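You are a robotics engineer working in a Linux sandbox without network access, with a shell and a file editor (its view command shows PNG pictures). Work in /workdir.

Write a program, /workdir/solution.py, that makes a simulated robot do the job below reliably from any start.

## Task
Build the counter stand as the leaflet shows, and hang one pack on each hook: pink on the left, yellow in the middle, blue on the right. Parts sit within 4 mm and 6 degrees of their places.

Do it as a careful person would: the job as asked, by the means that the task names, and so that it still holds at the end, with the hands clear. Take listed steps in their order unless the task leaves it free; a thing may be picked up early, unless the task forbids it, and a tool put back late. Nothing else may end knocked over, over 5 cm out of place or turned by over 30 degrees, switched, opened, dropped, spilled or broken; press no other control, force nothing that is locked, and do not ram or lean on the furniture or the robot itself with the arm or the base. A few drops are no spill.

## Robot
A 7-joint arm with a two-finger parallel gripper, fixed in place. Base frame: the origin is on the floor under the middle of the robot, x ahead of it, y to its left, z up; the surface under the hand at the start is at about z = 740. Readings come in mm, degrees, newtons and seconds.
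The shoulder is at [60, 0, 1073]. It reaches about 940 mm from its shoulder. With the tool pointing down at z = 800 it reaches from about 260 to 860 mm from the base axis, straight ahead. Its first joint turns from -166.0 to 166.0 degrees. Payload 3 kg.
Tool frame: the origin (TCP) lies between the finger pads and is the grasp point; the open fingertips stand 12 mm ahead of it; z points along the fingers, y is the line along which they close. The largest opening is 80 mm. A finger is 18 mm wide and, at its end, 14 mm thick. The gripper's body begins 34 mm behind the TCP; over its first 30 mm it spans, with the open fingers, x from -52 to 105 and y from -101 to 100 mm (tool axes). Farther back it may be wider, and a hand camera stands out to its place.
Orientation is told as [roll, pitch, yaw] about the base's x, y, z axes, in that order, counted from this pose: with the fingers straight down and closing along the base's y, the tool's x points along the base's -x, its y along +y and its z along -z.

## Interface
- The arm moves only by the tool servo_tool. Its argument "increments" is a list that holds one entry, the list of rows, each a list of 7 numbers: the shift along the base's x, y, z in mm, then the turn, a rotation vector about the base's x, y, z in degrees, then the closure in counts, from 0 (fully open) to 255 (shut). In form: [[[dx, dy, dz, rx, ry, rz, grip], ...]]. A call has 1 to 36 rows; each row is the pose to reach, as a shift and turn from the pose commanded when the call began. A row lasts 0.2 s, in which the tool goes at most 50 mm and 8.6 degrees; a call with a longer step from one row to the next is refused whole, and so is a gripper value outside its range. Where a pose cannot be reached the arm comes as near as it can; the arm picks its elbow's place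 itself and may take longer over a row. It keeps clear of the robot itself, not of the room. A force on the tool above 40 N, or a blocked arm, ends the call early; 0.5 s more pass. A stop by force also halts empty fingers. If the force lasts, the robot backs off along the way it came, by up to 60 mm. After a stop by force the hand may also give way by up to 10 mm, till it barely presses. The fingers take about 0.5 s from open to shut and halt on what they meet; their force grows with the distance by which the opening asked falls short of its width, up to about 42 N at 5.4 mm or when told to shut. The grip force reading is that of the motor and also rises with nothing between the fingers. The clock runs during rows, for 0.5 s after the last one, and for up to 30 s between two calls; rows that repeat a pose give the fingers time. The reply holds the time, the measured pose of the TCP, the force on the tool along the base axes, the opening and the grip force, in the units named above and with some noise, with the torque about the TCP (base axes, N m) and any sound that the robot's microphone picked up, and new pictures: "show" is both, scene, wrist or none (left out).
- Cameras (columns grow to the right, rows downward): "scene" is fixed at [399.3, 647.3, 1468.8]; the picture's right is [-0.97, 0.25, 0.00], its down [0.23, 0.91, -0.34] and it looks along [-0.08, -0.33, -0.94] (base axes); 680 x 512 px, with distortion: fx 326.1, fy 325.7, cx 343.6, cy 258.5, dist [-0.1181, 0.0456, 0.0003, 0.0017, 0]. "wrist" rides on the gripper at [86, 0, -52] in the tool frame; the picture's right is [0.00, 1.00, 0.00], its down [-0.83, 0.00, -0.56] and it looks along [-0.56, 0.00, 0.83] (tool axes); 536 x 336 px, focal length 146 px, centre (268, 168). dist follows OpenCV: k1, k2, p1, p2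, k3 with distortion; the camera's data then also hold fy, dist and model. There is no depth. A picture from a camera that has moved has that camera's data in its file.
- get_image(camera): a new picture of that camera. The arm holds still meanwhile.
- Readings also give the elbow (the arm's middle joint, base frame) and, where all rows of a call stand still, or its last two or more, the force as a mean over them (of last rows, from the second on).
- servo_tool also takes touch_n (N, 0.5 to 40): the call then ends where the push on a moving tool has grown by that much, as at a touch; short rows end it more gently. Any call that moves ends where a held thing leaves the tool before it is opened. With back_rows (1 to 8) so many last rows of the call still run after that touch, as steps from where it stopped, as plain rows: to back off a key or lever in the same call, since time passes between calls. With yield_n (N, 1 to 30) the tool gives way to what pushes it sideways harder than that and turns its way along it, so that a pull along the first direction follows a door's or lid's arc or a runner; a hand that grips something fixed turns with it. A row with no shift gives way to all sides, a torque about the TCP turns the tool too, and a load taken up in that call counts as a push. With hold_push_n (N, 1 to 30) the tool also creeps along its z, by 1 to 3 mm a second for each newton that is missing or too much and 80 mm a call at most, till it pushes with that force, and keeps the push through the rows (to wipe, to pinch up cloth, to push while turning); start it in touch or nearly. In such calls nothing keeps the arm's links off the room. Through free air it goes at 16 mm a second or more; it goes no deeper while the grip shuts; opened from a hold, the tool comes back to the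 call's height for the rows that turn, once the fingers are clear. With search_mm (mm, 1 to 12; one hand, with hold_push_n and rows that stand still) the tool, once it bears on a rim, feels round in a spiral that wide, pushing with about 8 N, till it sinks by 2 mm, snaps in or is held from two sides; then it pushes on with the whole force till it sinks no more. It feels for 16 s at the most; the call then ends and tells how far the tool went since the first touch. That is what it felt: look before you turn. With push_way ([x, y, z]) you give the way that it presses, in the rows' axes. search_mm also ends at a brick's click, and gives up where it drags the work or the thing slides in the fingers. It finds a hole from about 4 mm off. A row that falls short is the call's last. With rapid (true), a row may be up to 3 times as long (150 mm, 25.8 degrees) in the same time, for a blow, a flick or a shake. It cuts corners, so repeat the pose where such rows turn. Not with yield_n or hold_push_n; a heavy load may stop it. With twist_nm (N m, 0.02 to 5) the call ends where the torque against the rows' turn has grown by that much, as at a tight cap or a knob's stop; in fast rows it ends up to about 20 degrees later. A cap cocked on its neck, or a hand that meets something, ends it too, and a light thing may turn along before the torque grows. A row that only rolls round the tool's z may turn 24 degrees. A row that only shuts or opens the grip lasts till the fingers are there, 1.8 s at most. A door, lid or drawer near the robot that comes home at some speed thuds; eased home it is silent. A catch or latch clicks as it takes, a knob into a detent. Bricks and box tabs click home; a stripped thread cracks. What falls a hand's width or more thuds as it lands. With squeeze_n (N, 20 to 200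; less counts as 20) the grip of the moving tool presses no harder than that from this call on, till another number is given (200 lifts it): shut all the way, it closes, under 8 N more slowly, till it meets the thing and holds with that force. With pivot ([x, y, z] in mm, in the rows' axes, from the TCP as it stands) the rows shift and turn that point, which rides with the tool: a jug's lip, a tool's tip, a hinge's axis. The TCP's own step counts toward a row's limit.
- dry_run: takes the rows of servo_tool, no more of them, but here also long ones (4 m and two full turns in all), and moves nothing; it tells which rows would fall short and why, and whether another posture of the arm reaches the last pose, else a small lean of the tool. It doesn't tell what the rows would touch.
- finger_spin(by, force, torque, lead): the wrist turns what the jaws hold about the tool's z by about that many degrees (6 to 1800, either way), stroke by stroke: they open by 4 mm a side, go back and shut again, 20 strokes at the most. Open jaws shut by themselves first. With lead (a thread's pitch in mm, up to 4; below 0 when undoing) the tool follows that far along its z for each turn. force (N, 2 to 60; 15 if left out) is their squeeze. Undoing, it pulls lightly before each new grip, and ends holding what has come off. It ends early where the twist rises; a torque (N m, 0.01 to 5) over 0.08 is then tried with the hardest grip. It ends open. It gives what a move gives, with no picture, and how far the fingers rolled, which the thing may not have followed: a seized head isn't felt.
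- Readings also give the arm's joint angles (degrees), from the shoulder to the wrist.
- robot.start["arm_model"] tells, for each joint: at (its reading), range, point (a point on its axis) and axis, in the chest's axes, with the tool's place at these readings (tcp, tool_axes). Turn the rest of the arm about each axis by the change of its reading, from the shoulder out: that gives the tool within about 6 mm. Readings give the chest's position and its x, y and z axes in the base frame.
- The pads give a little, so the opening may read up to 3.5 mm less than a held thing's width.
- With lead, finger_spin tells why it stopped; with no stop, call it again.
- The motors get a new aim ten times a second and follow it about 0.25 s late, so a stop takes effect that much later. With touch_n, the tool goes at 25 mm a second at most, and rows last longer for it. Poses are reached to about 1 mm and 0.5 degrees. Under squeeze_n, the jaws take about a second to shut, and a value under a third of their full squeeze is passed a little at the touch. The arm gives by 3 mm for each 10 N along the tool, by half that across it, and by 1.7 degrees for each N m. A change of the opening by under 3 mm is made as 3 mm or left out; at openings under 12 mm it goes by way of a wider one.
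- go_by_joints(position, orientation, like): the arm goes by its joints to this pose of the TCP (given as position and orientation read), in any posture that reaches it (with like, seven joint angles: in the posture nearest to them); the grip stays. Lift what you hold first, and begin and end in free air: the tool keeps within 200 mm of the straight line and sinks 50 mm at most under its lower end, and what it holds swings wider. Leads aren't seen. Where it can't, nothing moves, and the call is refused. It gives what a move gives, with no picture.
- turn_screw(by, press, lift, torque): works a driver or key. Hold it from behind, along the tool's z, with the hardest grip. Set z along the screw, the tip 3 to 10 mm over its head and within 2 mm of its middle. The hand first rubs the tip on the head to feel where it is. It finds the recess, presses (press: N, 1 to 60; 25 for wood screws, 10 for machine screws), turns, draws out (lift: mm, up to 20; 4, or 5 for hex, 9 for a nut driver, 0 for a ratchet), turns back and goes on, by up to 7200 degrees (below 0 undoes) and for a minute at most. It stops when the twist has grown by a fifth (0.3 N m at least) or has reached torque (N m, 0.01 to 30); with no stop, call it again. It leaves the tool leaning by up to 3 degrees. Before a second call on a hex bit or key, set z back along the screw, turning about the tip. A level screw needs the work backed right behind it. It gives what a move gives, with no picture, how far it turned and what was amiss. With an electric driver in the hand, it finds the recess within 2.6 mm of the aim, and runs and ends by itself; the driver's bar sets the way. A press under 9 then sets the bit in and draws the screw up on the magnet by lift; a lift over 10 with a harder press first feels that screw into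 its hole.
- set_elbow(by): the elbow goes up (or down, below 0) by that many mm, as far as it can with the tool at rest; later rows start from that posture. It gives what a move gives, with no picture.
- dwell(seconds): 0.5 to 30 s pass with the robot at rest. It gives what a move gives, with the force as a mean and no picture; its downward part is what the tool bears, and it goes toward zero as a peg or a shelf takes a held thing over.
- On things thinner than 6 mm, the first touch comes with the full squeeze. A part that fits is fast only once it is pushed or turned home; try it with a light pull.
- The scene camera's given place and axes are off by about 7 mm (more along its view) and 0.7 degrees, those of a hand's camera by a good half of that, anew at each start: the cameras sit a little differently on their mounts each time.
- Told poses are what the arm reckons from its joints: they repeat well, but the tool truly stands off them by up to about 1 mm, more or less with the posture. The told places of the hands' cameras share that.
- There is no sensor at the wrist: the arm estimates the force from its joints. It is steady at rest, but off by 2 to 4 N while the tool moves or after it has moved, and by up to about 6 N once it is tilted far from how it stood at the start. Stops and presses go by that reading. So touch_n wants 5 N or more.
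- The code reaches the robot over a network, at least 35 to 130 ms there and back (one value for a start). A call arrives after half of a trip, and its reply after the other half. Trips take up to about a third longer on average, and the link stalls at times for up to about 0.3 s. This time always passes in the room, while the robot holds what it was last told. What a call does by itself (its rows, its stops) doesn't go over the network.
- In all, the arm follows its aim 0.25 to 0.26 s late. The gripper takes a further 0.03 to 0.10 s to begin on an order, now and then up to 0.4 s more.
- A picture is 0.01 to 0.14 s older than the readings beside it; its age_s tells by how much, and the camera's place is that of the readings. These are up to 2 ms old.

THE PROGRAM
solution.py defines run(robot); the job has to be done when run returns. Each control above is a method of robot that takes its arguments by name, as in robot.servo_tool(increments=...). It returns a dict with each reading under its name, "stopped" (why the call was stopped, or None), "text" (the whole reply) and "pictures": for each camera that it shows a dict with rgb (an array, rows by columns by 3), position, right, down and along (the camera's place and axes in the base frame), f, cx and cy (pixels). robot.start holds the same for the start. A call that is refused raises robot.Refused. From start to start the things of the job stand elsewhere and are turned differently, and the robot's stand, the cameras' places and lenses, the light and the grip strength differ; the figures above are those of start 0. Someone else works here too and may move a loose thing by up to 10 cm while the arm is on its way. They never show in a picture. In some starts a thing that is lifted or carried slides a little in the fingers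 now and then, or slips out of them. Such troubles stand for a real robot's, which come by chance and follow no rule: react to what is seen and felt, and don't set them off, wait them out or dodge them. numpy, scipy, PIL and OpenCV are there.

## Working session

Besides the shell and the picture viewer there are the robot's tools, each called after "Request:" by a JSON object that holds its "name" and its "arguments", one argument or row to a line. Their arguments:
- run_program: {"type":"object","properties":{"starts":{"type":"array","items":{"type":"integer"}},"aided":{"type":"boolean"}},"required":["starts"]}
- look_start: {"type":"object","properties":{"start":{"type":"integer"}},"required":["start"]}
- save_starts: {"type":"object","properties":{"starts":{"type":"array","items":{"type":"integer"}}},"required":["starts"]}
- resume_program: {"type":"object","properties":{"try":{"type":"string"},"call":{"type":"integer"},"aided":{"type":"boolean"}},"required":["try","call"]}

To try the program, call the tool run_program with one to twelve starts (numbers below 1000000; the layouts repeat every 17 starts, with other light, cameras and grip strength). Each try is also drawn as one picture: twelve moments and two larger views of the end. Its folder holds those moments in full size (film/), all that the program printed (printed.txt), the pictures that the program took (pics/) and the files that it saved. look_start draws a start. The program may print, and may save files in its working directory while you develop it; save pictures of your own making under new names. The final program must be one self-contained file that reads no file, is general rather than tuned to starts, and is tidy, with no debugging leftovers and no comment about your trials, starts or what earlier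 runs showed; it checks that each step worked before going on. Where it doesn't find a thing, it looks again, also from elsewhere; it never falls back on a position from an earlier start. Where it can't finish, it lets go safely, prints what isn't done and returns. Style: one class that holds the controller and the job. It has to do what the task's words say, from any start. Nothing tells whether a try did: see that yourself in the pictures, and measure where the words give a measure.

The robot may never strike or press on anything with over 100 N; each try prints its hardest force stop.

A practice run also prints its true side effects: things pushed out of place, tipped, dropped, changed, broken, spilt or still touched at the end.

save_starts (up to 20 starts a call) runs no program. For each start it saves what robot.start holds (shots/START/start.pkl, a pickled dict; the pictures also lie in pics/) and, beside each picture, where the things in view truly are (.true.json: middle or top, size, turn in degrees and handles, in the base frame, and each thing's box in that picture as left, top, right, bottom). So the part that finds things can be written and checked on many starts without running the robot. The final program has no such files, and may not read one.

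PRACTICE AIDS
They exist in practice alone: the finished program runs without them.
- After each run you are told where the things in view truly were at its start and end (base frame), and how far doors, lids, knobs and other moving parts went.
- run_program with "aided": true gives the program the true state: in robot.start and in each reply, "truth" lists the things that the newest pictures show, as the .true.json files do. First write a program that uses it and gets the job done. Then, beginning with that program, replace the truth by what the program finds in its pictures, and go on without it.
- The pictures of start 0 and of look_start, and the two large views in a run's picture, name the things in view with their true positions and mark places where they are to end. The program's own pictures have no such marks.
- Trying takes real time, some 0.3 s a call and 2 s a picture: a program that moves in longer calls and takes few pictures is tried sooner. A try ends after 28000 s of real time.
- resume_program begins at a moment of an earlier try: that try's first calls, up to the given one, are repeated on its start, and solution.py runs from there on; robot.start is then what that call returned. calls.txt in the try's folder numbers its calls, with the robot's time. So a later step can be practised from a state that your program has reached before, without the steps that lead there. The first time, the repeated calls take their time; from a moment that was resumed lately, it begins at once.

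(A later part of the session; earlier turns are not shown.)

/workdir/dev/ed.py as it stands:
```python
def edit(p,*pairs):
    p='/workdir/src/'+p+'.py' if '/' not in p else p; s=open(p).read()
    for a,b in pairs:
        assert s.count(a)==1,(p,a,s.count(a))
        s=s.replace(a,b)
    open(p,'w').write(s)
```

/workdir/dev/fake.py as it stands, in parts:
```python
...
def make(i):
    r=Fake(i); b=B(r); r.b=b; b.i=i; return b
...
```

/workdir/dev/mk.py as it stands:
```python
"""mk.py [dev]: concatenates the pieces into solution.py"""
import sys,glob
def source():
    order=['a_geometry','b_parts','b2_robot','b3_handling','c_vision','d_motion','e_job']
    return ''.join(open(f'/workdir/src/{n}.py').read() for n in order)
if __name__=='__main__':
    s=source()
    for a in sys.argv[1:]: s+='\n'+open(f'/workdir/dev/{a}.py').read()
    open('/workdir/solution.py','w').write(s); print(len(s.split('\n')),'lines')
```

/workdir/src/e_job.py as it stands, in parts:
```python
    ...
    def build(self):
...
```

```bash
cd /workdir/src; sed -n 331,660p e_job.py
```

```text
            costs = efforts + self._drag_costs(thing, tools, shift + way * (run_up or 0)) / 2
            if costs.min() == np.inf:
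                continue
            if tuple(shift) not in ends:
                end = pose(*shift) @ thing.pose
                strain = (self._efforts(thing, end, [LIFT], grasps)[0] + grasps.cost).min()
                ends[tuple(shift)] = min(strain, HOPELESS) if self._can_shift(thing, end, LIFT[:3, 3]) else HOPELESS
            rooms = on_map(self.room, points + np.linspace((0, 0, 0), shift, 8)[:, None])
            blocked = ((rooms == 0) & (points[:, 2] < PLATES - 2)).sum(1)
            repeats = sum(np.exp(-(norm(middle + shift - aim) / 40) ** 2) for aim in self.dragged)
            strain = ends[tuple(shift)]
            cost = (costs.min() + length / (40 if strain < HOPELESS else -20) - np.minimum(rooms[-1], 50).mean() / 6
                    + 15 * repeats + 2 * min(blocked.max() - blocked[0], 5))
            moves.append(Record(thing=thing, tool=tools[costs.argmin()], shift=shift, run_up=run_up, strain=strain,
                                cost=cost))
        return min(moves, key=lambda move: move.cost + move.strain, default=None)

    def _easy_move(self, thing, goal):
        """The move that brings a part on; one that lies awkwardly is dragged first, if that promises to help."""
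        moves = [self._direct_move(thing, goal)]
        if not moves[0] or moves[0].strain > STRAINED:
            moves.append(self._stopover_move(thing, goal))
        fallen = thing.astray and thing.pose[2, 3] < CRADLE_FLOORS[0]
        if fallen and not any(moves):
            if on_map(self.room, transform(thing.pose, thing.shape.points)).min() >= MAP_CELL:
                return None
            moves.append(self._stopover_move(thing))
        moves = [move for move in moves if move]
        strain = min([HOPELESS, *(move.strain + 4 * len(self.snags) for move in moves)])
        if fallen and strain > STRAINED:
            drag = self._drag_move(thing)
            if drag and drag.strain + 7 * len(self.dragged) < strain - 5:
                return drag
        return min(moves, key=lambda move: move.cost + 10 * (move.stop is not None), default=None)

    def _choose(self, place):
        """The next move for a place.  Stray parts go first; hooks for the right side come from the right."""
        goal, loose = self._goal(place), self._loose(place.name)
        strays, ready = ([thing for thing in loose if thing.astray == astray] for astray in (True, False))
        side = -1 if goal[1, 3] < -20 and place.name == "hook" else 1
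        for things, plan in [(strays, self._easy_move), (ready, partial(self._direct_move, usual=True)),
                             (ready, self._easy_move), (loose, self._clearing_move),
                             (strays, lambda thing, _: self._stopover_move(thing) or self._drag_move(thing))]:
            if moves := [move for thing in things if (move := plan(thing, goal))]:
                return min(moves, key=lambda move: move.cost + side * norm(move.thing.pose[:2, 3] * (3, 1)) / 80)
        place.tries += 4
        for thing in loose:
            self._doubt(thing)
        raise RuntimeError(f"no {place.name} can be taken")

    # ------------------------------------------------------------------ handling

    def _bring(self, goal):
        if not self._travel(goal):
            raise RuntimeError("there is no free way")

    def _take(self, move):
        """Looks at a part from just above, grips it and lifts it."""
        thing, grasp = move.thing, move.grasp
        thing.origin = thing.pose = thing.pose @ pose(rz=move.flip)
        rolled = grasp.pose @ pose(rx=move.roll)
        self.snags.append((thing.pose @ rolled, grasp.width))
        self.opening = opening_for(thing, grasp.width, move.roll)
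        self._bring(thing.pose @ rolled @ BACK)
        spread = (3, 3, 3, 2, 2, 2) if thing.astray else (3, 3, 1, 0.5, 1, 2)
        if not self._measure(thing, [self._photo()], spread, earlier=thing.views):
            self.snags.pop()
            raise RuntimeError(f"the {thing.name} is no longer where it was")
        tool = thing.pose @ rolled
        if not (self._feel(tool @ pose(z=-40)) and self._feel(tool, 3)):
            self._abandon(thing, f"the fingers met something on their way to the {thing.name}")
        if grasp.sink:
            self._feel(tool @ pose(z=grasp.sink), 1)
            self._run([self.tool @ pose(z=-0.4)], 1)
        self._set_opening(0, squeeze_n=20 if grasp.width > 30 else 200)
        if not max(0.4 * grasp.width, 0.95 * grasp.width - 3.5) < self.reply["opening"] < grasp.width + 2:
            self._set_opening(opening_for(thing, grasp.width, move.roll))
            self._abandon(thing, f"the fingers missed the {thing.name}")
        snags, self.snags = self.snags, []
        off = difference(np.eye(4), inv(self.tool) @ tool)
        self.held, self.held_width = thing, grasp.width
        self.grip = from_twist(off * (1, 0, 1, 0, 1, 0)) @ inv(grasp.pose)
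        if not self._run([LIFT @ self.tool], 8, touch_n=25):
            self.snags = snags
            self._run([tool], 4, touch_n=12)
            self._release()
            self._doubt(thing)
            raise RuntimeError(f"the {thing.name} did not come free")

    def _drag(self, move):
        """Drags a part with the shut fingers: they push it from behind, or they press on it."""
        thing, self.opening = move.thing, 0
        self.dragged.append(middle_of(thing)[:3, 3] + move.shift)
        self._bring(move.tool @ BACK)
        self._doubt(thing)
        arrived = self._feel(move.tool @ pose(z=-15))
        if arrived and move.run_up:
            if not self._run([move.tool], 1.5, touch_n=8):
                self._run([self.tool @ pose(z=-1.5)], 2)
            self._feel(pose(*move.shift * (1 + move.run_up / norm(move.shift))) @ self.tool, 4)
        elif arrived and not self._feel(pose(z=-10) @ move.tool, 1):
            self._run([pose(*move.shift) @ self.tool], 5, hold_push_n=6, push_way=[0, 0, -1], touch_n=18)
        thing.pose = pose(*(self.tool - move.tool)[:2, 3]) @ thing.pose
        self._feel(self.tool @ BACK, 8)

    def _abandon(self, thing, reason):
        self._feel(self.tool @ BACK)
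        self._doubt(thing)
        raise RuntimeError(reason)

    def _release(self):
        """Opens the fingers and draws them back."""
        thing, self.held = self.held, None
        self._set_opening(opening_for(thing, self.held_width))
        self._feel(self.tool @ BACK, 8)

    def _fit_slide(self, thing, view):
        """Fits the held part to a view; it may have slid down as far as the pads still touch it."""
        tool = self.tool
        self._fit(thing, [view], tool, (0.01, 0.5, 0.01, 0.5, 0.01, 0.5), (3, 2, 1.5))
        way = tool[:3, :3] @ (-tool[2, 0], 0, 0.1 - tool[2, 2])
        way /= norm(way)
        starts, merits = shifts(np.outer(SLIDES, way)) @ thing.pose, []
        pads = Record(pose=tool, shape=block(-11, 11, -self.held_width / 2, self.held_width / 2, -8, 14))
        touched = separation(thing, starts, [pads]) < 0
        for thing.pose in starts:
            merits.append(self._agreement(thing, view, way))
        thing.pose = starts[np.argmax(merits * np.where(SLIDES < 2, 1, 0.9 * touched))]
        self._fit(thing, [view], tool, (1.5, 0.3, 0.7, 0.3, 1.5, 0.3))

    def _gauge(self, view):
        """Measures how the part sits in the fingers; if it does not show as expected, it may have swung."""
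        thing, tool, best = self.held, self.tool, -1
        self.hand = Record(pose=tool, shape=shape(*[("clear", s) for s in hand_solids(self.held_width + 0.2)[:7]]))
        for thing.pose in tool @ SWINGS @ self.grip:
            self._fit_slide(thing, view)
            match = self._match(thing, [view]) + 0.15 * (best < 0)
            if match > best:
                best, self.grip = match, inv(tool) @ thing.pose
            if best > 0.75:
                break
        thing.pose = tool @ self.grip

    def _set_down(self, stop):
        """Lowers the held part till it touches, and lets go of it."""
        thing = self.held
        self._bring(around(stop, SET_DOWN)[0] @ inv(self.grip))
        self._gauge(self._photo())
        above, near, below = around(stop, SET_DOWN) @ inv(self.grip)
        if self._feel(above) and self._feel(near):
            self._feel(below, 1)
        thing.origin = stop
        self._release()
        self._doubt(thing)

    def _unload(self):
        """Sets the held part down: in one of its rests, or as it is held, or at last on whatever is under it."""
        thing = self.held
        grasp = np.rec.array([(inv(self.grip), self.held_width, 0, True, 0)], GRASP)
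        for rests in (HANDLING[thing.name].rests, [grounded(thing)]):
            if not self.held:
                return
            stops = [(cost + self._efforts(thing, stop, SET_DOWN[:-1], grasp)[0][0], stop)
                     for stop, cost in self._stops(thing, rests)]
            cost, stop = min(stops, key=lambda entry: entry[0], default=(np.inf, None))
            if cost < np.inf:
                self._attempt(partial(self._set_down, stop))
        if self.held:
            self._feel(pose(z=-self.tool[2, 3]) @ self.tool, 3)
            self._release()
            self._doubt(thing)

    def _enter(self, path, height):
        """Feels along the way into a place, and tells whether the part got below a height; if not, it backs out."""
        done = 0
        while done < len(path) - 1 and self._feel(path[done]):
            done += 1
        if done == len(path) - 1:
            self._feel(path[-1])
            if self.held.pose[2, 3] < height:
                return True
        self._run(path[:max(done, 1)][::-1], 8)
        return False

    def _put(self, place):
        """Brings the held part into its place, lets go and checks how it sits."""
        thing, way = self.held, HANDLING[place.name]
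        self._bring(around(self._goal(place), way.entry)[0] @ inv(self.grip))
        for *nudge, slack in way.tries:
            view = self._photo()
            self._gauge(view)
            if len(place.supports) == 1:
                support = place.supports[0].thing
                if not self._measure(support, [view], (1, 1, 0.5, 0.3, 1, 0.5), earlier=support.views[-1:]):
                    raise RuntimeError(f"the {support.name} is no longer in its place")
            goal = self._goal(place)
            if self._enter(pose(*nudge) @ around(goal, way.entry) @ inv(self.grip), goal[2, 3] + slack):
                break
        else:
            raise RuntimeError(f"the {thing.name} did not go into its place")
        self._release()
        thing.pose, thing.astray, place.thing, self.dragged = goal, False, thing, []
        self._check(place, [self._photo()], (2, 2, 1, 0.5, 2, 1))

    # ------------------------------------------------------------------ the job

    @staticmethod
    def _places():
        """The leaflet's steps in their order; a place's spot is given in the frame of what bears it."""
        def place(name, spot, *supports):
            places.append(Record(name=name, spot=np.array([spot], float), supports=supports, thing=None, tries=0))
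            return places[-1]

        places = []
        posts = [place("upright", (0, side * POST_Y, SOCKET_FLOOR)) for side in SIDES]
        place("strip", (CHANNEL_X, 0, CHANNEL_FLOOR))
        for floor in CRADLE_FLOORS:
            bar = place("bar", (CRADLE_X, 0, floor), *posts)
            hooks = {colour: place("hook", (0, NOTCHES[colour], NOTCH_FLOOR), bar)
                     for colour in ("blue", "pink", "yellow")}
            for colour, hook in hooks.items():
                place(colour, (PACK_X, 0, ARM_TOP), hook)
        place("header", (0, 0, SLOT_FLOOR - HEADER_TAB), *posts)
        return places

    @staticmethod
    def _goal(place):
        """The pose in which a part belongs, by the measured poses of what bears it."""
        bearers = [support.thing.pose for support in place.supports] or [np.eye(4)]
        points = transform(np.array(bearers), place.spot)[:, 0]
        if len(bearers) == 2:
            dx, dy, _ = points[0] - points[1]
            return pose(*points.mean(0), rz=np.degrees(np.arctan2(-dx, dy)))
        return pose(*points[0]) @ pose(z=-HOLE[1] if place.name in NOTCHES else 0)

    def _sits(self, thing, place):
        """Whether a part is in a place; a pack may hang anywhere along its hook."""
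        if thing.kind.two_faced and thing.pose[0, 0] < 0:
            thing.pose = thing.pose @ pose(rz=180)
        anchor, limits = (pose(z=HOLE[1]), (24, 7, 4.5, 12, 12, 25)) if place.name in NOTCHES else (
            shifts(thing.shape.middle), (3.5, 3.5, 3.5, 6, 8, 6))
        return (np.abs(difference(self._goal(place) @ anchor, thing.pose @ anchor)) < limits).all()

    def _check(self, place, views, spread, pivot=None):
        """Measures the part in a place, and doubts it unless it sits there."""
        thing = place.thing
        if self._measure(thing, views, spread, pivot) and not self._sits(thing, place):
            self._doubt(thing)

    def _measure_posts(self, posts):
        views = self._look_from(POST_VIEWS)
        for post in posts:
            post.thing.pose = self._goal(post)
            self._check(post, views, (0.4, 0.4, 0.5, 0.5, 0.5, 0.7), post.thing.pose @ pose(z=15))
        if not all(post.thing for post in posts):
            raise RuntimeError("an upright is not in its socket")

    def _free_hemmed_bar(self):
        """Sets a bar aside if the uprights would later stand in the way of taking it."""
        self._take_stock()
        bars, grasps = self._loose("bar"), HANDLING["bar"].usual
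        costs, things = [], self.things
        for self.things in (things + [new_thing("upright", self._goal(post)) for post in self.places[:2]], things):
            costs.append([min((move.cost for move in self._takes(bar, grasps)), default=50) for bar in bars])
        for bar, after, before in zip(bars, *costs):
            if (after > before + 2 or bar.pose[0, 3] > 0) and (move := self._stopover_move(bar)):
                self._take(move)
                self._set_down(move.stop)
                self._take_stock()

    def _advance(self):
        """Makes one move for the first place that is open; with none left, inspects the whole stand."""
        if self.held:
            self._unload()
        self._take_stock()
        place = next((place for place in self._open() if place.tries < TRIES), None)
        if place is None:
            return self._inspect()
        place.tries += 1
        if not self._loose(place.name):
            place.tries += 3
            return self._list_missing()
        if len(place.supports) == 2:
            self._measure_posts(place.supports)
        move = self._choose(place)
        if move.shift is not None:
            return self._drag(move)
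        self._take(move)
        if move.frees:
            self._doubt(move.frees)
        return self._put(place) if move.stop is None else self._set_down(move.stop)

    def _inspect(self):
        views = self._look_from(FRONT_VIEWS)
        for place in self.places:
            if place.thing and all(support.thing for support in place.supports):
                spread = (8, 3, 1, 3, 3, 5) if place.name in NOTCHES else (1, 2, 1, 0.5, 1, 0.5)
                self._check(place, views, spread)
        self.inspected = all(thing.sure for thing in self.things)

    def _attempt(self, step):
        """Runs a step, and tells whether it went through."""
        try:
            step()
        except (RuntimeError, ValueError, IndexError, self.robot.Refused) as mishap:
            self.mishap = str(mishap)
            return False
        return True

    def build(self):
        if any(self._attempt(self._survey) for _ in range(5)):
            self._attempt(self._free_hemmed_bar)
            for _ in range(MOVES):
                if self._attempt(self._advance) and self.inspected or self.reply["clock"] > PATIENCE:
                    break
            if self.held:
                self._attempt(self._unload)
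            if not self.inspected:
                self._attempt(partial(self._bring, HOME))
        left = [place.name + " pack" * (place.name in NOTCHES) for place in self.places if not place.thing]
        print(f"Not done: {', '.join(left)}." if left else "The stand is built and the packs hang on their hooks.")


def run(robot):
    StandBuilder(robot).build()
```

```bash
cd /workdir/dev; python3 mk.py; cat log.py; cat drop.py; cat ev.sh; ls ../runs; grep -l "slipped" ../runs/*/*/printed.txt | head -80
```

```text
1951 lines
# ---- development wrapper
import pickle, time, traceback, warnings
warnings.simplefilter('ignore')
np.set_printoptions(precision=1, suppress=True, linewidth=200)
LOG = []
MEASURE = True
def show(T): return np.r_[T[:3, 3], Rotation.from_matrix(T[:3, :3]).as_euler('xyz', degrees=True)]
def note(*a):
    LOG.append(' '.join(str(x) for x in a))
USUAL = ('clock', 'position', 'orientation', 'ft_force', 'ft_torque', 'opening', 'finger_force', 'joint angles', 'elbow', 'chest position', 'chest axes', 'mean force', "joints allow a turn about the tool's z of", 'stops so far')
class Tape:
    def __init__(s, robot):
        s.robot, s.start, s.Refused, s.tape, s.b, s.pics = robot, robot.start, robot.Refused, [], None, 0
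        s.keep('start', {}, robot.start)
    def keep(s, name, k, r):
        r = dict(r)
        if r.get('pictures'):
            r['pictures'] = {c: dict(p, rgb=cv2.imencode('.png', np.asarray(p['rgb']))[1].tobytes()) for c, p in r['pictures'].items()}
        s.tape.append((name, k, r))
    def __getattr__(s, name):
        def call(**k):
            r = getattr(s.robot, name)(**k); s.keep(name, k, r); n = len(s.tape) - 1
            if name == 'get_image':
                s.truth = r.get('truth', []); note('  #%d photo' % n); return r
            extra = [l[:150] for l in r['text'].split('\n') if l.split(':')[0] not in USUAL]
            T = inv(s.b.frame) @ s.b._tool_in_robot(r) @ DOWN
            note('  #%d %.0fs' % (n, r['clock']), name if name != 'servo_tool' else ('feel' if 'touch_n' in k else 'move'), show(T), 'F', r['ft_force'], 'op', r['opening'], 'q3 %.0f q4 %.0f q6 %.0f' % tuple(np.array(r['joint angles'])[[2, 3, 5]]), *extra)
            return r
        return call
class Logged(StandBuilder):
    def true(s, thing):
        c = transform(s.frame @ thing.pose, thing.shape.middle[None])[0]
        T = sorted(getattr(s.robot, 'truth', []), key=lambda t: norm(t['centre'] - c))[:1]
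        return ' '.join('| truth-est %s tilt %s' % ((t['centre'] - c) @ s.frame[:3, :3], t['tilt']) for t in T if norm(t['centre'] - c) < 60)
    def _survey(s):
        super()._survey()
        note('SURVEY frame', show(s.frame), 'eye', difference(np.eye(4), s.eye))
        for th in s.things[1:]:
            if th.name != 'holder': note('   ', th.name, '%.2f' % th.score, show(th.pose), '' if th.sure else 'UNSURE')
    def _measure(s, thing, views, *a, **k):
        before = thing.pose; r = super()._measure(thing, views, *a, **k)
        note('    fit', thing.name, '%.2f' % s._match(thing, views), show(thing.pose), 'moved', difference(before, thing.pose), s.true(thing)); return r
    def _gauge(s, view):
        before = s.grip; super()._gauge(view); d = difference(before, s.grip); m = transform(s.grip @ inv(before), np.zeros((1, 3)))[0]
        note('    gauge', s.held.name, '%.2f' % s._match(s.held, [view]), 'slide', m, d[3:], s.true(s.held), 'SLID' if norm(m) > 3.5 else '')
    def _doubt(s, thing):
        note('DOUBT', thing.name, show(thing.pose)); super()._doubt(thing)
    def _find_fallen(s, name, views, *a):
        f = super()._find_fallen(name, views, *a)
        note('    search', name, len(views), *['%.2f %s %s' % (t.score, show(t.pose).round().astype(int).tolist(), s.true(t) if t is f[0] else '') for t in f[:2]]); return f
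    def _locate(s, thing):
        note('LOCATE', thing.name, 'from call', len(s.robot.tape)); s.robot.states[len(s.robot.tape)] = snapshot(s)
        n = len(s.things); super()._locate(thing)
        note('FOUND' if len(s.things) == n else 'NOTFOUND', thing.name, '%.2f' % s.things[-1].score, show(s.things[-1].pose))
    def _choose(s, place):
        s.robot.states[len(s.robot.tape)] = snapshot(s); return super()._choose(place)
    def _take(s, o):
        T = o.thing.pose @ pose(rz=o.flip) @ o.grasp.pose
        note('TAKE', o.thing.name, show(o.thing.pose), 'tool', show(T @ DOWN), 'w', o.grasp.width, 'roll', o.roll, 'cost %.1f' % o.cost, 'sink' if o.grasp.sink else '', 'astray' if o.thing.astray else ''); return super()._take(o)
    def _drag(s, o):
        note('DRAG', o.thing.name, show(o.thing.pose), 'tool', show(o.tool @ DOWN), 'by', o.shift[:2], 'strain %.0f cost %.1f' % (o.strain, o.cost), 'PUSH' if o.run_up else ''); return super()._drag(o)
    def _put(s, place):
        note('PUT', place.name, show(s._goal(place))); return super()._put(place)
    def _set_down(s, stop):
        note('SETDOWN', s.held.name, show(stop)); return super()._set_down(stop)
    def _plan(s, goal):
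        c = super()._plan(goal)
        if c is None: note('NOWAY', show(s.tool @ DOWN), show(goal @ DOWN)); s.robot.states['noway%d' % len(s.robot.tape)] = dict(snapshot(s), goal=goal)
        return c
    def _inspect(s):
        super()._inspect(); h = s.places[-1].thing
        if h and s.inspected and MEASURE:
            t = new_thing('header', h.pose); vs = s._look_from(stations((-30, 150, 400, -10, 90), (-60, 0, 400, -10, 0), (-30, -150, 400, -10, -90), (0, 0, 410, 0, 90), (0, 0, 410, 0, -90)))
            keep = s.things; s.things = [x for x in keep if x is not h]; s._fit(t, vs, middle_of(t), (3, 3, 3, 1, 5, 1)); s.things = keep
            note('HEADER middle', show(middle_of(t)), len(vs), '%.2f' % s._match(t, vs))
    def _attempt(s, step):
        ok = super()._attempt(step)
        if not ok: note('MISHAP', s.mishap); s.robot.events.append('#%d %s' % (len(s.robot.tape) - 1, s.mishap))
        return ok
def snapshot(s):
    d = {k: getattr(s, k) for k in ('frame', 'eye', 'mount', 'white', 'table_tint', 'hand_rim', 'opening', 'grip', 'held_width')}
    index = lambda x: next((k for k, t in enumerate(s.things) if t is x), None)
    return dict(d, room=s.room.astype(np.uint8), things=[(t.name, t.pose.copy(), t.sure, t.astray, next((n for n in HOLDERS if HOLDERS[n] is t.shape), None)) for t in s.things],
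                placed=[index(p.thing) for p in s.places], held=index(s.held), snags=list(s.snags), dragged=list(s.dragged))
Builder = Logged
def run(robot):
    tape = Tape(robot); tape.states = {}; tape.events = []; b = Builder(tape); tape.b = b; t = time.time()
    try: b.build()
    except Exception:
        note(traceback.format_exc()); print(traceback.format_exc()[-300:])
        try: tape.get_image(camera='wrist'); tape.get_image(camera='scene')
        except Exception: pass
    note('real %.0f cpu %.0f' % (time.time() - t, time.process_time())); print(LOG[-1], 'calls', len(tape.tape), *tape.events[:8])
    open('log.txt', 'w').write('\n'.join(LOG) + '\n'); pickle.dump(tape.tape, open('tape.pkl', 'wb')); pickle.dump(tape.states, open('states.pkl', 'wb'))
# ---- development: lets parts fall, to practise finding them again
CHANCE, MOST, KINDS_DROPPED = 0.6, 4, ('hook',)
PATIENCE = 2700
class Dropper(Logged):
    dice, drops, due = None, 0, None
    def _take(s, o):
        if s.dice is None: s.dice = np.random.default_rng(int(np.asarray(s.robot.start['pictures']['scene']['rgb']).sum()) + int(time.time()))
        chance = CHANCE * (0.4 if o.thing.astray else 1)
        s.due = None
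        if s.drops < MOST + 2 * (o.thing.name == 'header') and s.dice.random() < chance and (not KINDS_DROPPED or o.thing.name in KINDS_DROPPED):
            s.due = ('lift', s.dice.uniform(0.4, 0.9)) if s.dice.random() < 0.2 else ('way', s.dice.uniform(0.05, 0.95))
        return super()._take(o)
    def _servo(s, poses, **o):
        if s.held and s.due and len(poses) > 4 and (s.due[0] == 'lift') == ('touch_n' in o):
            k = int(len(poses) * s.due[1]); s.due = None; s.drops += 1; held, s.held = s.held, None
            steps = difference(s._tool_in_robot(s.reply), s.frame @ poses[[min(j, k) for j in range(min(k + 1, 34))]])
            wide = round(255 * (1 - min(s.held_width + 8, 80) / 80))
            s.reply = s.robot.servo_tool(increments=[[[*st, wide if j >= len(steps) - 1 else 255] for j, st in enumerate(steps.tolist())] + [[*steps[-1], wide]]])
            note('DROP', held.name, show(s.tool @ s.grip))
            s.reply = s.robot.servo_tool(increments=[[[0] * 6 + [wide]] * 2])
            s.held = held; return super()._servo(np.array([s.tool] * 3))
        return super()._servo(poses, **o)
Builder = Dropper
#!/bin/bash
# ev.sh RUN START : the events of a run, without the plain takes and puts
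grep -v '^  #\|^    fit\|^    gauge\|^    [a-z]* 0\.\|^SURVEY\|^DOUBT\|^PUT' /workdir/runs/$(printf %03d $1)_start$2/log.txt | grep -v '^TAKE.*[0-9]  *$' | sed 's/  */ /g; s/, /,/g; s/\.[0-9] / /g; s/\.[0-9]\]/]/g; s/\. / /g; s/\.\]/]/g; s/\[ /[/g; s/ \]/]/g; s/-0\b/0/g; s/\(w [0-9]*\)\.[0-9]*/\1/; s/truth-est/err/; s/ from call / #/' | cut -c1-${3:-130}
002_start14
003_start4
004_start4
005_start4
006_start4
007_start4
008_start1
008_start18
009_start0
009_start1
009_start2
009_start3
009_start4
009_start5
009_start6
009_start7
009_start8
010_start10
010_start12
010_start13
010_start14
010_start15
010_start16
010_start9
012_start0
012_start4
012_start9
013_start1
013_start10
013_start11
013_start12
013_start13
013_start14
013_start2
013_start3
013_start5
013_start6
013_start7
013_start8
014_start1
014_start13
014_start14
014_start5
014_start6
014_start7
014_start8
015_start13
015_start14
015_start2
015_start5
015_start6
015_start7
015_start8
015_start9
016_start0
016_start1
016_start10
016_start11
016_start12
016_start15
016_start16
016_start2
016_start3
016_start4
016_start5
016_start7
017_start0
018_start0
018_start10
018_start11
018_start12
018_start3
018_start4
019_start1
019_start13
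019_start15
019_start16
019_start2
019_start7
020_start0
020_start15
020_start16
020_start2
020_start5
020_start9
021_start101
021_start102
022_start0
022_start10
022_start16
022_start3
022_start6
022_start8
023_start6
024_start6grep: ../runs/*/*/printed.txt: No such file or directory
```

```bash
cd /workdir/dev; cat fake.py; cat mce.py
```

```text
"""kinematic stand-in for the robot, vision stubbed"""
import sys,time,pickle,os; sys.path.insert(0,'/workdir/dev')
from lib import survey,SURV
from mk import source
exec(source())
np.set_printoptions(precision=1,suppress=True,linewidth=170)
def show(T): return np.r_[T[:3,3],Rotation.from_matrix(T[:3,:3]).as_euler('xyz',degrees=True)]
class Fake:
    Refused=KeyError
    def __init__(s,i):
        s.d=survey(i); s.start=s.d['L'][0]; s.r=dict(s.start); s.rows=0; s.calls=0; s.pics=0; s.elb=0; s.maxq3=0
    def _set(s,q,T):
        b=s.b; P=b._chain(q[None])[1][0,3]; R=b.frame@T@DOWN
        s.r=dict(s.r); s.r.update({'joint angles':q.tolist(),'position':R[:3,3].tolist(),'orientation':Rotation.from_matrix(R[:3,:3]).as_euler('xyz',degrees=True).tolist(),'elbow':transform(b.frame,P[None])[0].tolist(),'stopped':None})
        return s.r
    def servo_tool(s,increments,**k):
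        b=s.b; rows=np.array(increments[0]); s.rows+=len(rows)+2.5; s.calls+=1
        st=np.diff(np.vstack([np.zeros(7),rows]),axis=0); assert len(rows)<=36 and norm(st[:,:3],axis=1).max()<50,st
        T=inv(b.frame)@moved(b._tool_in_robot(s.r),rows[:,:6]); path=interpolate([b.tool,*T],15,4)
        q,_,f=b._follow(path[None],np.array([s.r['joint angles']]))
        if f.min()<-3: b.log.append('FAULT%s'%q[0,f[0].argmin()].round())
        o=80*(1-rows[-1,6]/255)
        s.maxq3=max(s.maxq3,abs(q[0,:,2]).max())
        if b.held: o=b.held_width
        elif o==0: o=s.width
        s.r['opening']=o
        return s._set(q[0,-1],T[-1])
    def go_by_joints(s,position,orientation,like):
        s.b.log.append('UNTWIST'); return s._set(np.array(like),inv(s.b.frame)@pose(*position,*orientation)@DOWN)
    def set_elbow(s,by):
        s.elb+=1; s.calls+=1; s.rows+=7; return s._set(s.b._posture(s.b.tool[None])[0],s.b.tool)
def truth(i):
    th=[]
    def add(n,p):
        th.append(new_thing(n,p))
        if n in HOLDERS: th.append(new_thing('holder',p,body=HOLDERS[n]))
    add('base',np.eye(4))
    for y in (-250,-330): add('upright',pose(65,y,8))
    for k in range(6): add('hook',pose(-10.5,-225-40*k,39.5,ry=-2))
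    for x,cs in ((-189,('blue','pink','yellow')),(-131,('yellow','blue','pink'))):
        for k,c in enumerate(cs): add(c,pose(x,-240-80*k,8))
    for n,p in pickle.load(open('/workdir/dev/loose.pkl','rb'))[i]: add(n,p)
    return th
class B(StandBuilder):
    verbose=False
    def _survey(s):
        d=s.robot.d; s.frame=pose(*d['O'],rz=d['yaw']); s.things=truth(s.i); s.log=[]; s._view(s.robot.start)
        bare=np.zeros(s.room.shape,np.uint8); bare[2:-8,6:-6]=1
        for P in [transform(t.pose,t.shape.corners) for t in s.things]+[box(-234,86,225,405,0,8),box(-200,-120,-440,-200,0,8),box(-30,90,-450,-200,0,8)]:
            cv2.fillConvexPoly(bare,cv2.convexHull(((P[:,:2]-TABLE[:,0])//10)[:,::-1].astype(np.int32)),0)
        s._map_table(bare)
        s._look_from(OVERVIEW[1:2])
    def _photo(s): s.robot.pics+=1
    def _measure(s,*a,**k): return True
    def _match(s,*a): return 1
    def _gauge(s,v): pass
    def _locate(s,t):
        n=len(s._look_at(middle_of(t)[:3,3],150+t.shape.size.max()/6,4)); t.sure=t.astray=True; s.log.append('L%d'%n)
    def _set_down(s,stop):
        t=s.held; s.log.append('->%s'%show(stop)[[0,1,2]].round().astype(int).tolist()); super()._set_down(stop); t.pose=stop
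    def _attempt(s,step):
        ok=super()._attempt(step)
        if not ok: s.log.append('[%s]'%s.mishap)
        return ok
    def _take(s,o):
        name=o.thing.name; s.robot.width=o.grasp.width
        T=o.thing.pose@pose(rz=o.flip)@o.grasp.pose
        s.log.append('%s:%.0f'%(name[:2],o.cost)+('(t%.0f%s%s)'%(np.degrees(np.arccos(-T[2,2].clip(-1,1))),'r%d'%o.roll if o.roll else '','s' if o.grasp.sink else '') if o.thing.astray or o.roll or o.grasp.cost>6 else ''))
        super()._take(o)
    def _plan(s,goal):
        c=super()._plan(goal)
        if c is None: s.log.append('NOWAY%s%s'%(show(s.tool@DOWN).round(),show(goal@DOWN).round()) if s.verbose else 'NOWAY'); return c
        g=s._clearance([interpolate([s.tool,*c],8,3)],s.reply['joint angles'],max(s.opening,s.reply['opening']),CLUTTER,load=s.held)[0]
        if g.min()<min(g[0],g[-1],8)-1.5: s.log.append('!%.0f'%g.min())
        return c
def make(i):
    r=Fake(i); b=B(r); r.b=b; b.i=i; return b
if __name__=='__main__':
    for i in [int(a) for a in sys.argv[1:]] or SURV:
        b=make(i); r=b.robot; b.verbose=len(sys.argv)==2; t=time.time(); b.build()
        print(i,' '.join(b.log),'| rows %.0fs calls %d pics %d elbow %d q3 %.0f cpu %.0f'%(r.rows*.2,r.calls,r.pics,r.elb,r.maxq3,time.time()-t))
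"""mce.py SEED FROM TO [kinds]: the planner on simulated drops"""
from mc import *
def hits(b,tool,opening,things):
    S=hand_solids(opening); pts=np.vstack([transform(tool,np.vstack([s,(s[:,None]+s[None]).reshape(-1,3)/2])) for s in S[:7]])
    return any(((np.abs(transform(inv(o.pose),pts)[:,None]-o.shape.centres)-o.shape.halves).max(2)<-1).any() for o in things)
class M(B):
    def settle(s,t): t.pose=phys.drop(t,[x for x in s.things if x is not t]+CL)
    def _locate(s,t):
        n=len(s._look_at(middle_of(t)[:3,3],150+t.shape.size.max()/6,4)); t.sure=t.astray=True
        if n<2: s.log.append('BLIND')
    def _set_down(s,stop):
        t=s.held; super()._set_down(stop)
        if stop[2,3]<200: s.settle(t)
    def _take(s,o):
        tool=o.thing.pose@pose(rz=o.flip)@o.grasp.pose@pose(rx=o.roll)
        if o.thing.astray and hits(s,tool,opening_for(o.thing,o.grasp.width,o.roll),CL):
            s.snags.append((tool,o.grasp.width)); s._doubt(o.thing); raise RuntimeError('met')
        super()._take(o)
    def _drag(s,o):
        t=o.thing; s.robot.width=0; s.log.append(('PUSH%s' if o.run_up else 'DRAG%s')%o.shift[:2].round().astype(int).tolist()); P=t.pose; s._feel=lambda g,stride=5:s._run([g],stride) and stride!=1; super()._drag(o); del s._feel; t.pose=P
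        if not o.run_up and t.shape.size.min()>5 and np.random.rand()<0.6: return s.log.append('slip')
        for k in range(10):
            g=separation(t,np.array([t.pose,pose(*o.shift/10,)@t.pose,pose(*o.shift/10+(0,0,2))@t.pose]),[x for x in s.things if x is not t]+CL)
            if g[1:].max()<g[0]-1: s.log.append('stuck%d'%k); break
            t.pose=pose(*o.shift/10)@t.pose; s.settle(t)
    def _choose(s,place):
        m=super()._choose(place)
        if not m.thing.astray and getattr(m,'stop',0) is None:
            m.thing.pose=s._goal(place); place.thing=m.thing; s.reply=s.robot._set(s._posture(HOME[None])[0],HOME); raise Skip()
        return m
    def _measure_posts(s,p): pass
class Skip(Exception): pass
def case(d):
    i,st,P,E=d; b,t=load(i,st); b.__class__=M; t.pose=E; b.robot.width=0.; b.opening=0.; b.reply['opening']=0.; t.sure=False; return b,t
def play(b,t):
    for _ in range(45):
        try: b._attempt(b._advance)
        except Skip: continue
        if not any(x.astray for x in b._loose()) and all(x.sure for x in b.things): return True
        if b.inspected or ' '.join(b.log).count('can be taken')>=2 or len(b.log)>40: return False
if __name__=='__main__':
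    D=pickle.load(open('/tmp/drops_%s.pkl'%sys.argv[1],'rb')); only=[a for a in sys.argv[4:] if not a.isdigit()]; ids=[int(a) for a in sys.argv[4:] if a.isdigit()]
    for k in ids or range(int(sys.argv[2]),min(int(sys.argv[3]),len(D))):
        b,t=case(D[k]); t0=time.time(); m=middle_of(t)[:3,3]; up=int(np.abs(t.pose[2,:3]).argmax()); n=sum(p.thing is not None for p in b.places)
        if only and t.name not in only or t.name=='upright' and m[2]>150: continue
        desc='%d %s#%d L%d %s %s%s%.0f'%(k,t.name,n,D[k][0],m.round().astype(int).tolist(),'-+'[int(t.pose[2,up]>0)],'xyz'[up],np.degrees(np.arccos(min(abs(t.pose[2,up]),1))))
        if m[2]<-20: print('OFF',desc); continue
        ok=play(b,t)
        print('OK ' if ok else 'BAD',(desc+' '+' '.join(b.log)).replace('[there is no free way]','[NFW]').replace(', ',',').replace(' can be taken','')[:170],'%.0fs'%(time.time()-t0),flush=True)
```

```bash
cd /workdir/dev; ls ../runs/022_start8 ../runs/021_start101; cat > nat.py <<'E'
import glob,re,pickle,numpy as np
for f in sorted(glob.glob('/workdir/runs/0*/log.txt')):
    L=open(f).read().split('\n'); last=None; hist=[]; drop=False
    for i,l in enumerate(L):
        if l.startswith('TAKE'): hist=[l]; drop=False
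        elif l.startswith('DROP'): drop=True
        elif l.startswith('  #') and 'photo' not in l: hist.append(l)
        if l.startswith('MISHAP') and 'slipped' in l and not drop:
            # calls since grip
            k=[j for j,h in enumerate(hist) if re.search(r'op (\d+\.\d)',h)]
            print(f.split('/')[-2],l.split()[2],len(hist)-1,'|',re.sub(r'\s+',' ',hist[-2])[:48],'|',re.sub(r'\s+',' ',hist[-1])[:48])
E
python3 nat.py
```

```text
../runs/021_start101:
calls.txt
film
film.png
pics
printed.txt
solution.py

../runs/022_start8:
calls.txt
film
film.png
log.txt
pics
printed.txt
solution.py
states.pkl
tape.pkl
014_start13 hook 8 |  #333 659s feel [ -10.8 -304.9 106.1 2. -19.3 -9 |  #334 664s move [-165.5 -84.3 177.9 0. -19.2 -90
014_start13 hook 7 |  #385 763s feel [ -11. -343.9 105.7 -1.8 -18.7 9 |  #386 770s move [-164.8 37.9 179.2 -0.2 -19.2 89
014_start6 blue 5 |  #621 1293s move [ -90.6 -243.2 47.8 -0.2 24.6 - |  #622 1296s feel [ -90.1 -242.9 99.1 -0.1 24.3 -
014_start8 strip 9 |  #138 276s move [-123.6 2. 428.9 -0. -0.2 70.5]  |  #139 280s move [ 0.6 139.2 351.1 0.2 0.2 90.4] 
015_start13 strip 7 |  #84 190s feel [-87.5 300.5 101.1 -0.7 0.6 1.9]  |  #85 194s move [-165. 72.2 136.2 0.1 0.2 -75.6] 
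015_start13 strip 6 |  #234 562s feel [-33.2 143.8 351.1 89.8 -0. -30. |  #235 568s move [-99.1 -30.4 240.5 0.3 0. 89.9] 
015_start13 hook 6 |  #382 887s feel [ -11.3 -264.6 105.9 -2.3 12.2 8 |  #383 889s move [ -74.2 -264.1 225.9 -2.3 12.1 8
015_start13 hook 7 |  #602 1355s feel [ -87.1 -278.8 72.1 0.6 -22.9 1 |  #603 1357s move [ -87. -278.4 179.3 0.6 -22.9 1
015_start13 hook 5 |  #803 1795s move [ -11.3 -424.7 54.3 1.8 -0. -90 |  #804 1797s feel [ -11.4 -424.6 93.1 1.8 -0.1 -9
015_start6 bar 7 |  #224 489s move [-76.2 251.6 22.7 -0.1 0.1 178.4 |  #225 492s feel [-76.8 252. 73.5 -0.1 0.1 178.3]
015_start6 bar 5 |  #266 576s move [-119.9 256.8 24.8 3.3 0.1 0.2]  |  #267 578s feel [-120.2 257. 63.8 3.3 0. 0.2] F 
015_start6 bar 6 |  #304 659s move [-148.2 257.8 24.6 -4.1 -0.4 -17 |  #305 660s feel [-148.4 257.9 52. -4.1 -0.4 -179
015_start9 bar 7 |  #77 176s feel [-139.9 203.9 75. -1.7 0. 178.4]  |  #78 179s move [-211.3 203.5 151.4 -1.6 -0.1 178
015_start9 pink 7 |  #446 983s feel [-131.4 -421.2 151.9 0.4 0.1 -89 |  #447 987s move [-164.6 -227. 269.1 0.4 0. -89.7
016_start0 header 5 |  #712 1662s move [ 4.4 57.6 268.4 3.1 -11.3 98.5 |  #713 1665s feel [ 4.6 57.8 312.2 3. -11.2 98.5]
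016_start3 blue 10 |  #400 1061s move [-128.3 -155.5 100.3 0.1 1.7 5. |  #401 1068s move [ 5.3 140. 359.6 0.4 21.9 0.2] 
016_start5 upright 7 |  #32 82s feel [ 65.2 -250.1 323.5 -0.4 -24.8 2.5 |  #33 86s move [ 6.1 101.5 337. 0.5 -24.3 -0.2] F
016_start5 blue 6 |  #541 1294s feel [-189.5 -218.5 153.1 0.2 0. 90. |  #542 1298s move [-144.5 -64.1 180. 0.2 0.1 90.2
016_start5 blue 8 |  #605 1476s move [-153. 117. 357.4 2.7 10.2 107. |  #606 1478s move [-164.6 -0.7 356.9 -0.2 0.4 90.
018_start0 hook 6 |  #533 1200s feel [ -11.1 -425. 104. -1.7 -5.8 90 |  #534 1206s move [-115.3 -98.5 300.1 -0.3 -6. 90
019_start13 strip 6 |  #233 516s feel [-31.9 141.5 351.8 91.3 -0. -29. |  #234 524s move [-99.6 -29.8 86. 0.2 -0.1 89.8] 
019_start13 hook 5 |  #1199 2428s move [-194.7 19. 54.2 0.2 -21.3 30. |  #1200 2431s feel [-194.7 18.5 106. 0.2 -21.3 30
019_start13 hook 12 |  #1239 2522s feel [-60. -80.1 118.7 -2.6 68.9 17 |  #1240 2523s feel [-59.1 -80.4 109.1 -2.7 68.6 1
019_start13 hook 6 |  #1475 3062s feel [-226.3 -30.5 71.8 -0. -22.1 9 |  #1476 3065s move [-164.2 -26.9 158.3 8.4 -18.2 
019_start13 hook 54 |  #2736 5302s move [-15.2 75.2 179.5 0.7 -5.6 89. |  #2737 5311s move [-210.5 10. 141.3 0.6 -5.6 179
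019_start13 hook 8 |  #3236 6227s feel [-210.7 9.1 82.8 0.2 -6.1 179. |  #3237 6231s move [-165.2 31.7 180.9 1.6 -3.9 14
019_start13 hook 6 |  #4949 9376s feel [-210.4 9.5 81.6 0.2 5.6 -30.  |  #4950 9383s move [-31.2 4.1 193.8 -0.3 4.5 69.6
019_start7 upright 6 |  #29 79s feel [ 64.9 -250.3 323.3 0.2 -25.3 0.6] |  #30 83s move [ 1.5 128.9 335.9 -0.1 -24.8 -0.1]
020_start0 blue 6 |  #502 1091s move [-130.9 -299.1 100.9 0.8 0. 90. |  #503 1093s feel [-131. -299. 129.1 0.8 0.1 90.6
020_start5 strip 7 |  #60 138s feel [-99.4 330.7 100. 1.8 0.6 10.9] F |  #61 144s move [-114.1 30.2 112.2 -0.2 0.2 -90.5
020_start5 blue 7 |  #585 1356s feel [-188.7 -218. 154.6 0.8 -0.1 90 |  #586 1360s move [-164.6 -100.2 268.3 0.3 0.1 89
020_start9 pink 8 |  #651 1423s feel [-188.8 -341.7 152.3 0.2 0.4 -9 |  #652 1426s move [-165.7 -275.5 270.3 0.3 0. -90
```

```bash
cd /workdir/dev; cp -r ../src src_v6; cat ed.py; ./py <<'E'
from ed import edit
edit('d_motion',
('''        heights = [max(az, bz) + rise for rise in (0, 35, 70, 120, 180, 240, 300, 360)]
        lanes = [(ax, bx), (-115, -115), (-165, -165), (-220, -220)]
        for height, (near, far), plumb, shares in itertools.product(
                heights[:2] + [height for height in heights[2:] if height < 480], lanes, (500, 70, 10),
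                [(0, 1), (1, 1), (0, 0)]):
            if height - min(az, bz) > plumb or plumb == 500:
                knots = np.array([(ax, ay, az, 0), (ax, ay, min(height, az + plumb), 0), (near, ay, height, shares[0]),
                                  (far, by, height, shares[1]), (bx, by, min(height, bz + plumb), 1), (bx, by, bz, 1)])
''',
'''        heights = [max(az, bz) + rise for rise in RISES if rise < 50 or max(az, bz) + rise < 480]
        heights += [az + rise for rise in RISES if az + rise < bz - 30]
        lanes = [(ax, bx), (-115, -115), (-165, -165), (-220, -220)]
        for height, (near, far), plumb, shares in itertools.product(
                heights, lanes, (500, 70, 10), [(0, 1), (1, 1), (0, 0)]):
            if height - min(az, bz) > plumb or plumb == 500:
                last = (far, by, bz) if height < bz else (bx, by, min(height, bz + plumb))
                knots = np.array([(ax, ay, az, 0), (ax, ay, min(height, az + plumb), 0), (near, ay, height, shares[0]),
                                  (far, by, height, shares[1]), (*last, 1), (bx, by, bz, 1)])
'''),
('''@ (risks * spots[:, 2])[1:] / 160''','''@ (risks * (spots[:, 2] / 180) ** 2)[1:]'''))
edit('b3_handling',('''TWISTED = 80
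''','''RISES = (0, 35, 70, 120, 180, 240, 300, 360)
TWISTED = 80
'''))
E
cat > rts.py <<'E'
from fake import *
class R(B):
    def _plan(s,goal):
        t=time.time(); c=super()._plan(goal)
        if s.held and c:
            P=np.array([x[:3,3] for x in [s.tool,*c]]).round().astype(int); keep=[0]+[k for k in range(1,len(P)) if norm(P[k]-P[k-1])>3]
            P=P[keep]; d=np.diff(P,axis=0); d=d/norm(d,axis=1)[:,None]; kk=[0]+[k for k in range(1,len(P)-1) if d[k]@d[k-1]<0.98]+[len(P)-1]
            print(s.held.name[:5],*[str(tuple(p.tolist())).replace(' ','') for p in P[kk]],'%.1fs'%(time.time()-t))
        return c
for i in map(int,sys.argv[1:]):
    b=make(i); b.__class__=R; t=time.time(); b.build(); r=b.robot
    print(i,' '.join(b.log),'| rows %.0fs calls %d q3 %.0f cpu %.0f'%(r.rows*.2,r.calls,r.maxq3,time.time()-t))
E
OMP_NUM_THREADS=1 python3 rts.py 0 & OMP_NUM_THREADS=1 python3 rts.py 6 > /tmp/r6.txt; wait; cat /tmp/r6.txt
```

```text
def edit(p,*pairs):
    p='/workdir/src/'+p+'.py' if '/' not in p else p; s=open(p).read()
    for a,b in pairs:
        assert s.count(a)==1,(p,a,s.count(a))
        s=s.replace(a,b)
    open(p,'w').write(s)
uprig (65,-250,324) (65,-250,334) (0,140,336) 0.5s
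uprig (65,-330,324) (65,-330,371) (0,-140,371) (0,-140,336) 0.4s
strip (-92,335,100) (-92,335,110) (-165,335,135) (-165,30,135) (-99,30,105) (-99,30,95) 1.0s
bar (-75,235,76) (-75,235,86) (-165,235,330) (-165,3,330) (-37,3,160) (-37,3,150) 1.3s
hook (-11,-305,105) (-11,-305,115) (-115,-305,299) (-115,-85,299) (-14,-85,189) (-14,-85,179) 1.0s
hook (-11,-345,105) (-11,-345,175) (-165,-345,179) (-165,85,179) (-14,85,179) 1.2s
hook (-11,-265,105) (-11,-265,175) (-165,-265,179) (-165,0,179) (-14,0,179) 1.1s
blue (-131,-299,152) (-131,-299,162) (-165,-299,222) (-165,-64,222) (-88,-64,159) (-88,-64,149) 0.7s
pink (-131,-421,152) (-131,-421,162) (-165,-421,222) (-165,64,222) (-88,64,159) (-88,64,149) 0.8s
yello (-131,-261,152) (-131,-261,162) (-165,-261,222) (-165,-21,222) (-88,-21,159) (-88,-21,149) 0.6s
bar (-69,285,75) (-69,285,85) (-165,285,195) (-165,3,195) (-165,3,272) (-37,3,272) 1.4s
hook (-11,-425,105) (-11,-425,115) (-165,-425,175) (-165,-85,175) (-165,-85,301) (-14,-85,301) 0.8s
hook (-11,-385,105) (-11,-385,115) (-115,-385,301) (-115,85,301) (-14,85,301) 1.2s
hook (-11,-225,105) (-11,-225,115) (-165,-225,225) (-165,0,225) (-165,0,301) (-14,0,301) 0.9s
blue (-189,-219,152) (-189,-219,271) (-165,-219,271) (-165,-64,271) (-88,-64,271) 0.6s
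pink (-189,-341,152) (-189,-341,222) (-165,-341,222) (-165,64,222) (-165,64,271) (-88,64,271) 0.9s
yello (-189,-421,152) (-189,-421,162) (-165,-421,222) (-165,-21,222) (-165,-21,271) (-88,-21,271) 1.0s
heade (-76,386,113) (-76,386,377) (2,0,377) 1.6s
The stand is built and the packs hang on their hooks.
0 up:0 up:0 st:3 !5 ba:1 ho:2 ho:2 ho:1 bl:9 pi:9 ye:9 ba:7(t0r-11) !3 ho:1 ho:1 ho:4 bl:9 pi:9 ye:9 he:0 | rows 538s calls 235 q3 46 cpu 29
uprig (65,-250,324) (65,-250,334) (0,140,336) 0.5s
uprig (65,-330,324) (65,-330,371) (0,-140,371) (0,-140,336) 0.4s
strip (-112,316,99) (-112,316,169) (-165,316,339) (-165,30,339) (-99,30,165) (-99,30,95) 1.0s
bar (-76,252,75) (-76,252,85) (-165,252,330) (-165,3,330) (-37,3,160) (-37,3,150) 1.3s
hook (-11,-305,105) (-11,-305,179) (-165,-305,179) (-165,-85,179) (-14,-85,179) 1.0s
hook (-11,-345,105) (-11,-345,175) (-165,-345,179) (-165,85,179) (-14,85,179) 1.1s
hook (-11,-385,105) (-11,-385,175) (-165,-385,179) (-165,0,179) (-14,0,179) 1.0s
blue (-131,-299,152) (-131,-299,162) (-165,-299,222) (-165,-64,222) (-88,-64,159) (-88,-64,149) 0.7s
pink (-131,-421,152) (-131,-421,162) (-165,-421,222) (-165,64,222) (-88,64,159) (-88,64,149) 0.8s
yello (-131,-261,152) (-131,-261,162) (-165,-261,222) (-165,-21,222) (-88,-21,159) (-88,-21,149) 0.6s
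bar (-58,490,76) (-58,490,146) (-165,490,281) (-165,-19,281) (-37,-19,281) 1.5s
hook (-11,-425,105) (-11,-425,115) (-165,-425,175) (-165,-85,175) (-165,-85,301) (-14,-85,301) 0.8s
hook (-11,-265,105) (-11,-265,115) (-115,-265,301) (-115,85,301) (-14,85,301) 0.9s
hook (-11,-225,105) (-11,-225,115) (-165,-225,225) (-165,0,225) (-165,0,301) (-14,0,301) 0.9s
blue (-189,-219,152) (-189,-219,271) (-165,-219,271) (-165,-64,271) (-88,-64,271) 0.6s
pink (-189,-341,152) (-189,-341,162) (-165,-341,271) (-165,64,271) (-88,64,271) 0.9s
yello (-189,-421,152) (-189,-421,162) (-165,-421,271) (-165,-21,271) (-88,-21,271) 0.9s
heade (-82,369,116) (-82,369,126) (-165,369,296) (-165,0,296) (-165,0,377) (2,0,377) 1.7s
The stand is built and the packs hang on their hooks.
6 up:0 up:0 st:4(t1r-6) ba:0 ho:2 ho:2 ho:0 bl:9 pi:9 ye:9 ba:2 ho:1 ho:2 ho:4 bl:9 pi:9 ye:9 he:0 | rows 547s calls 234 q3 44 cpu 28
```

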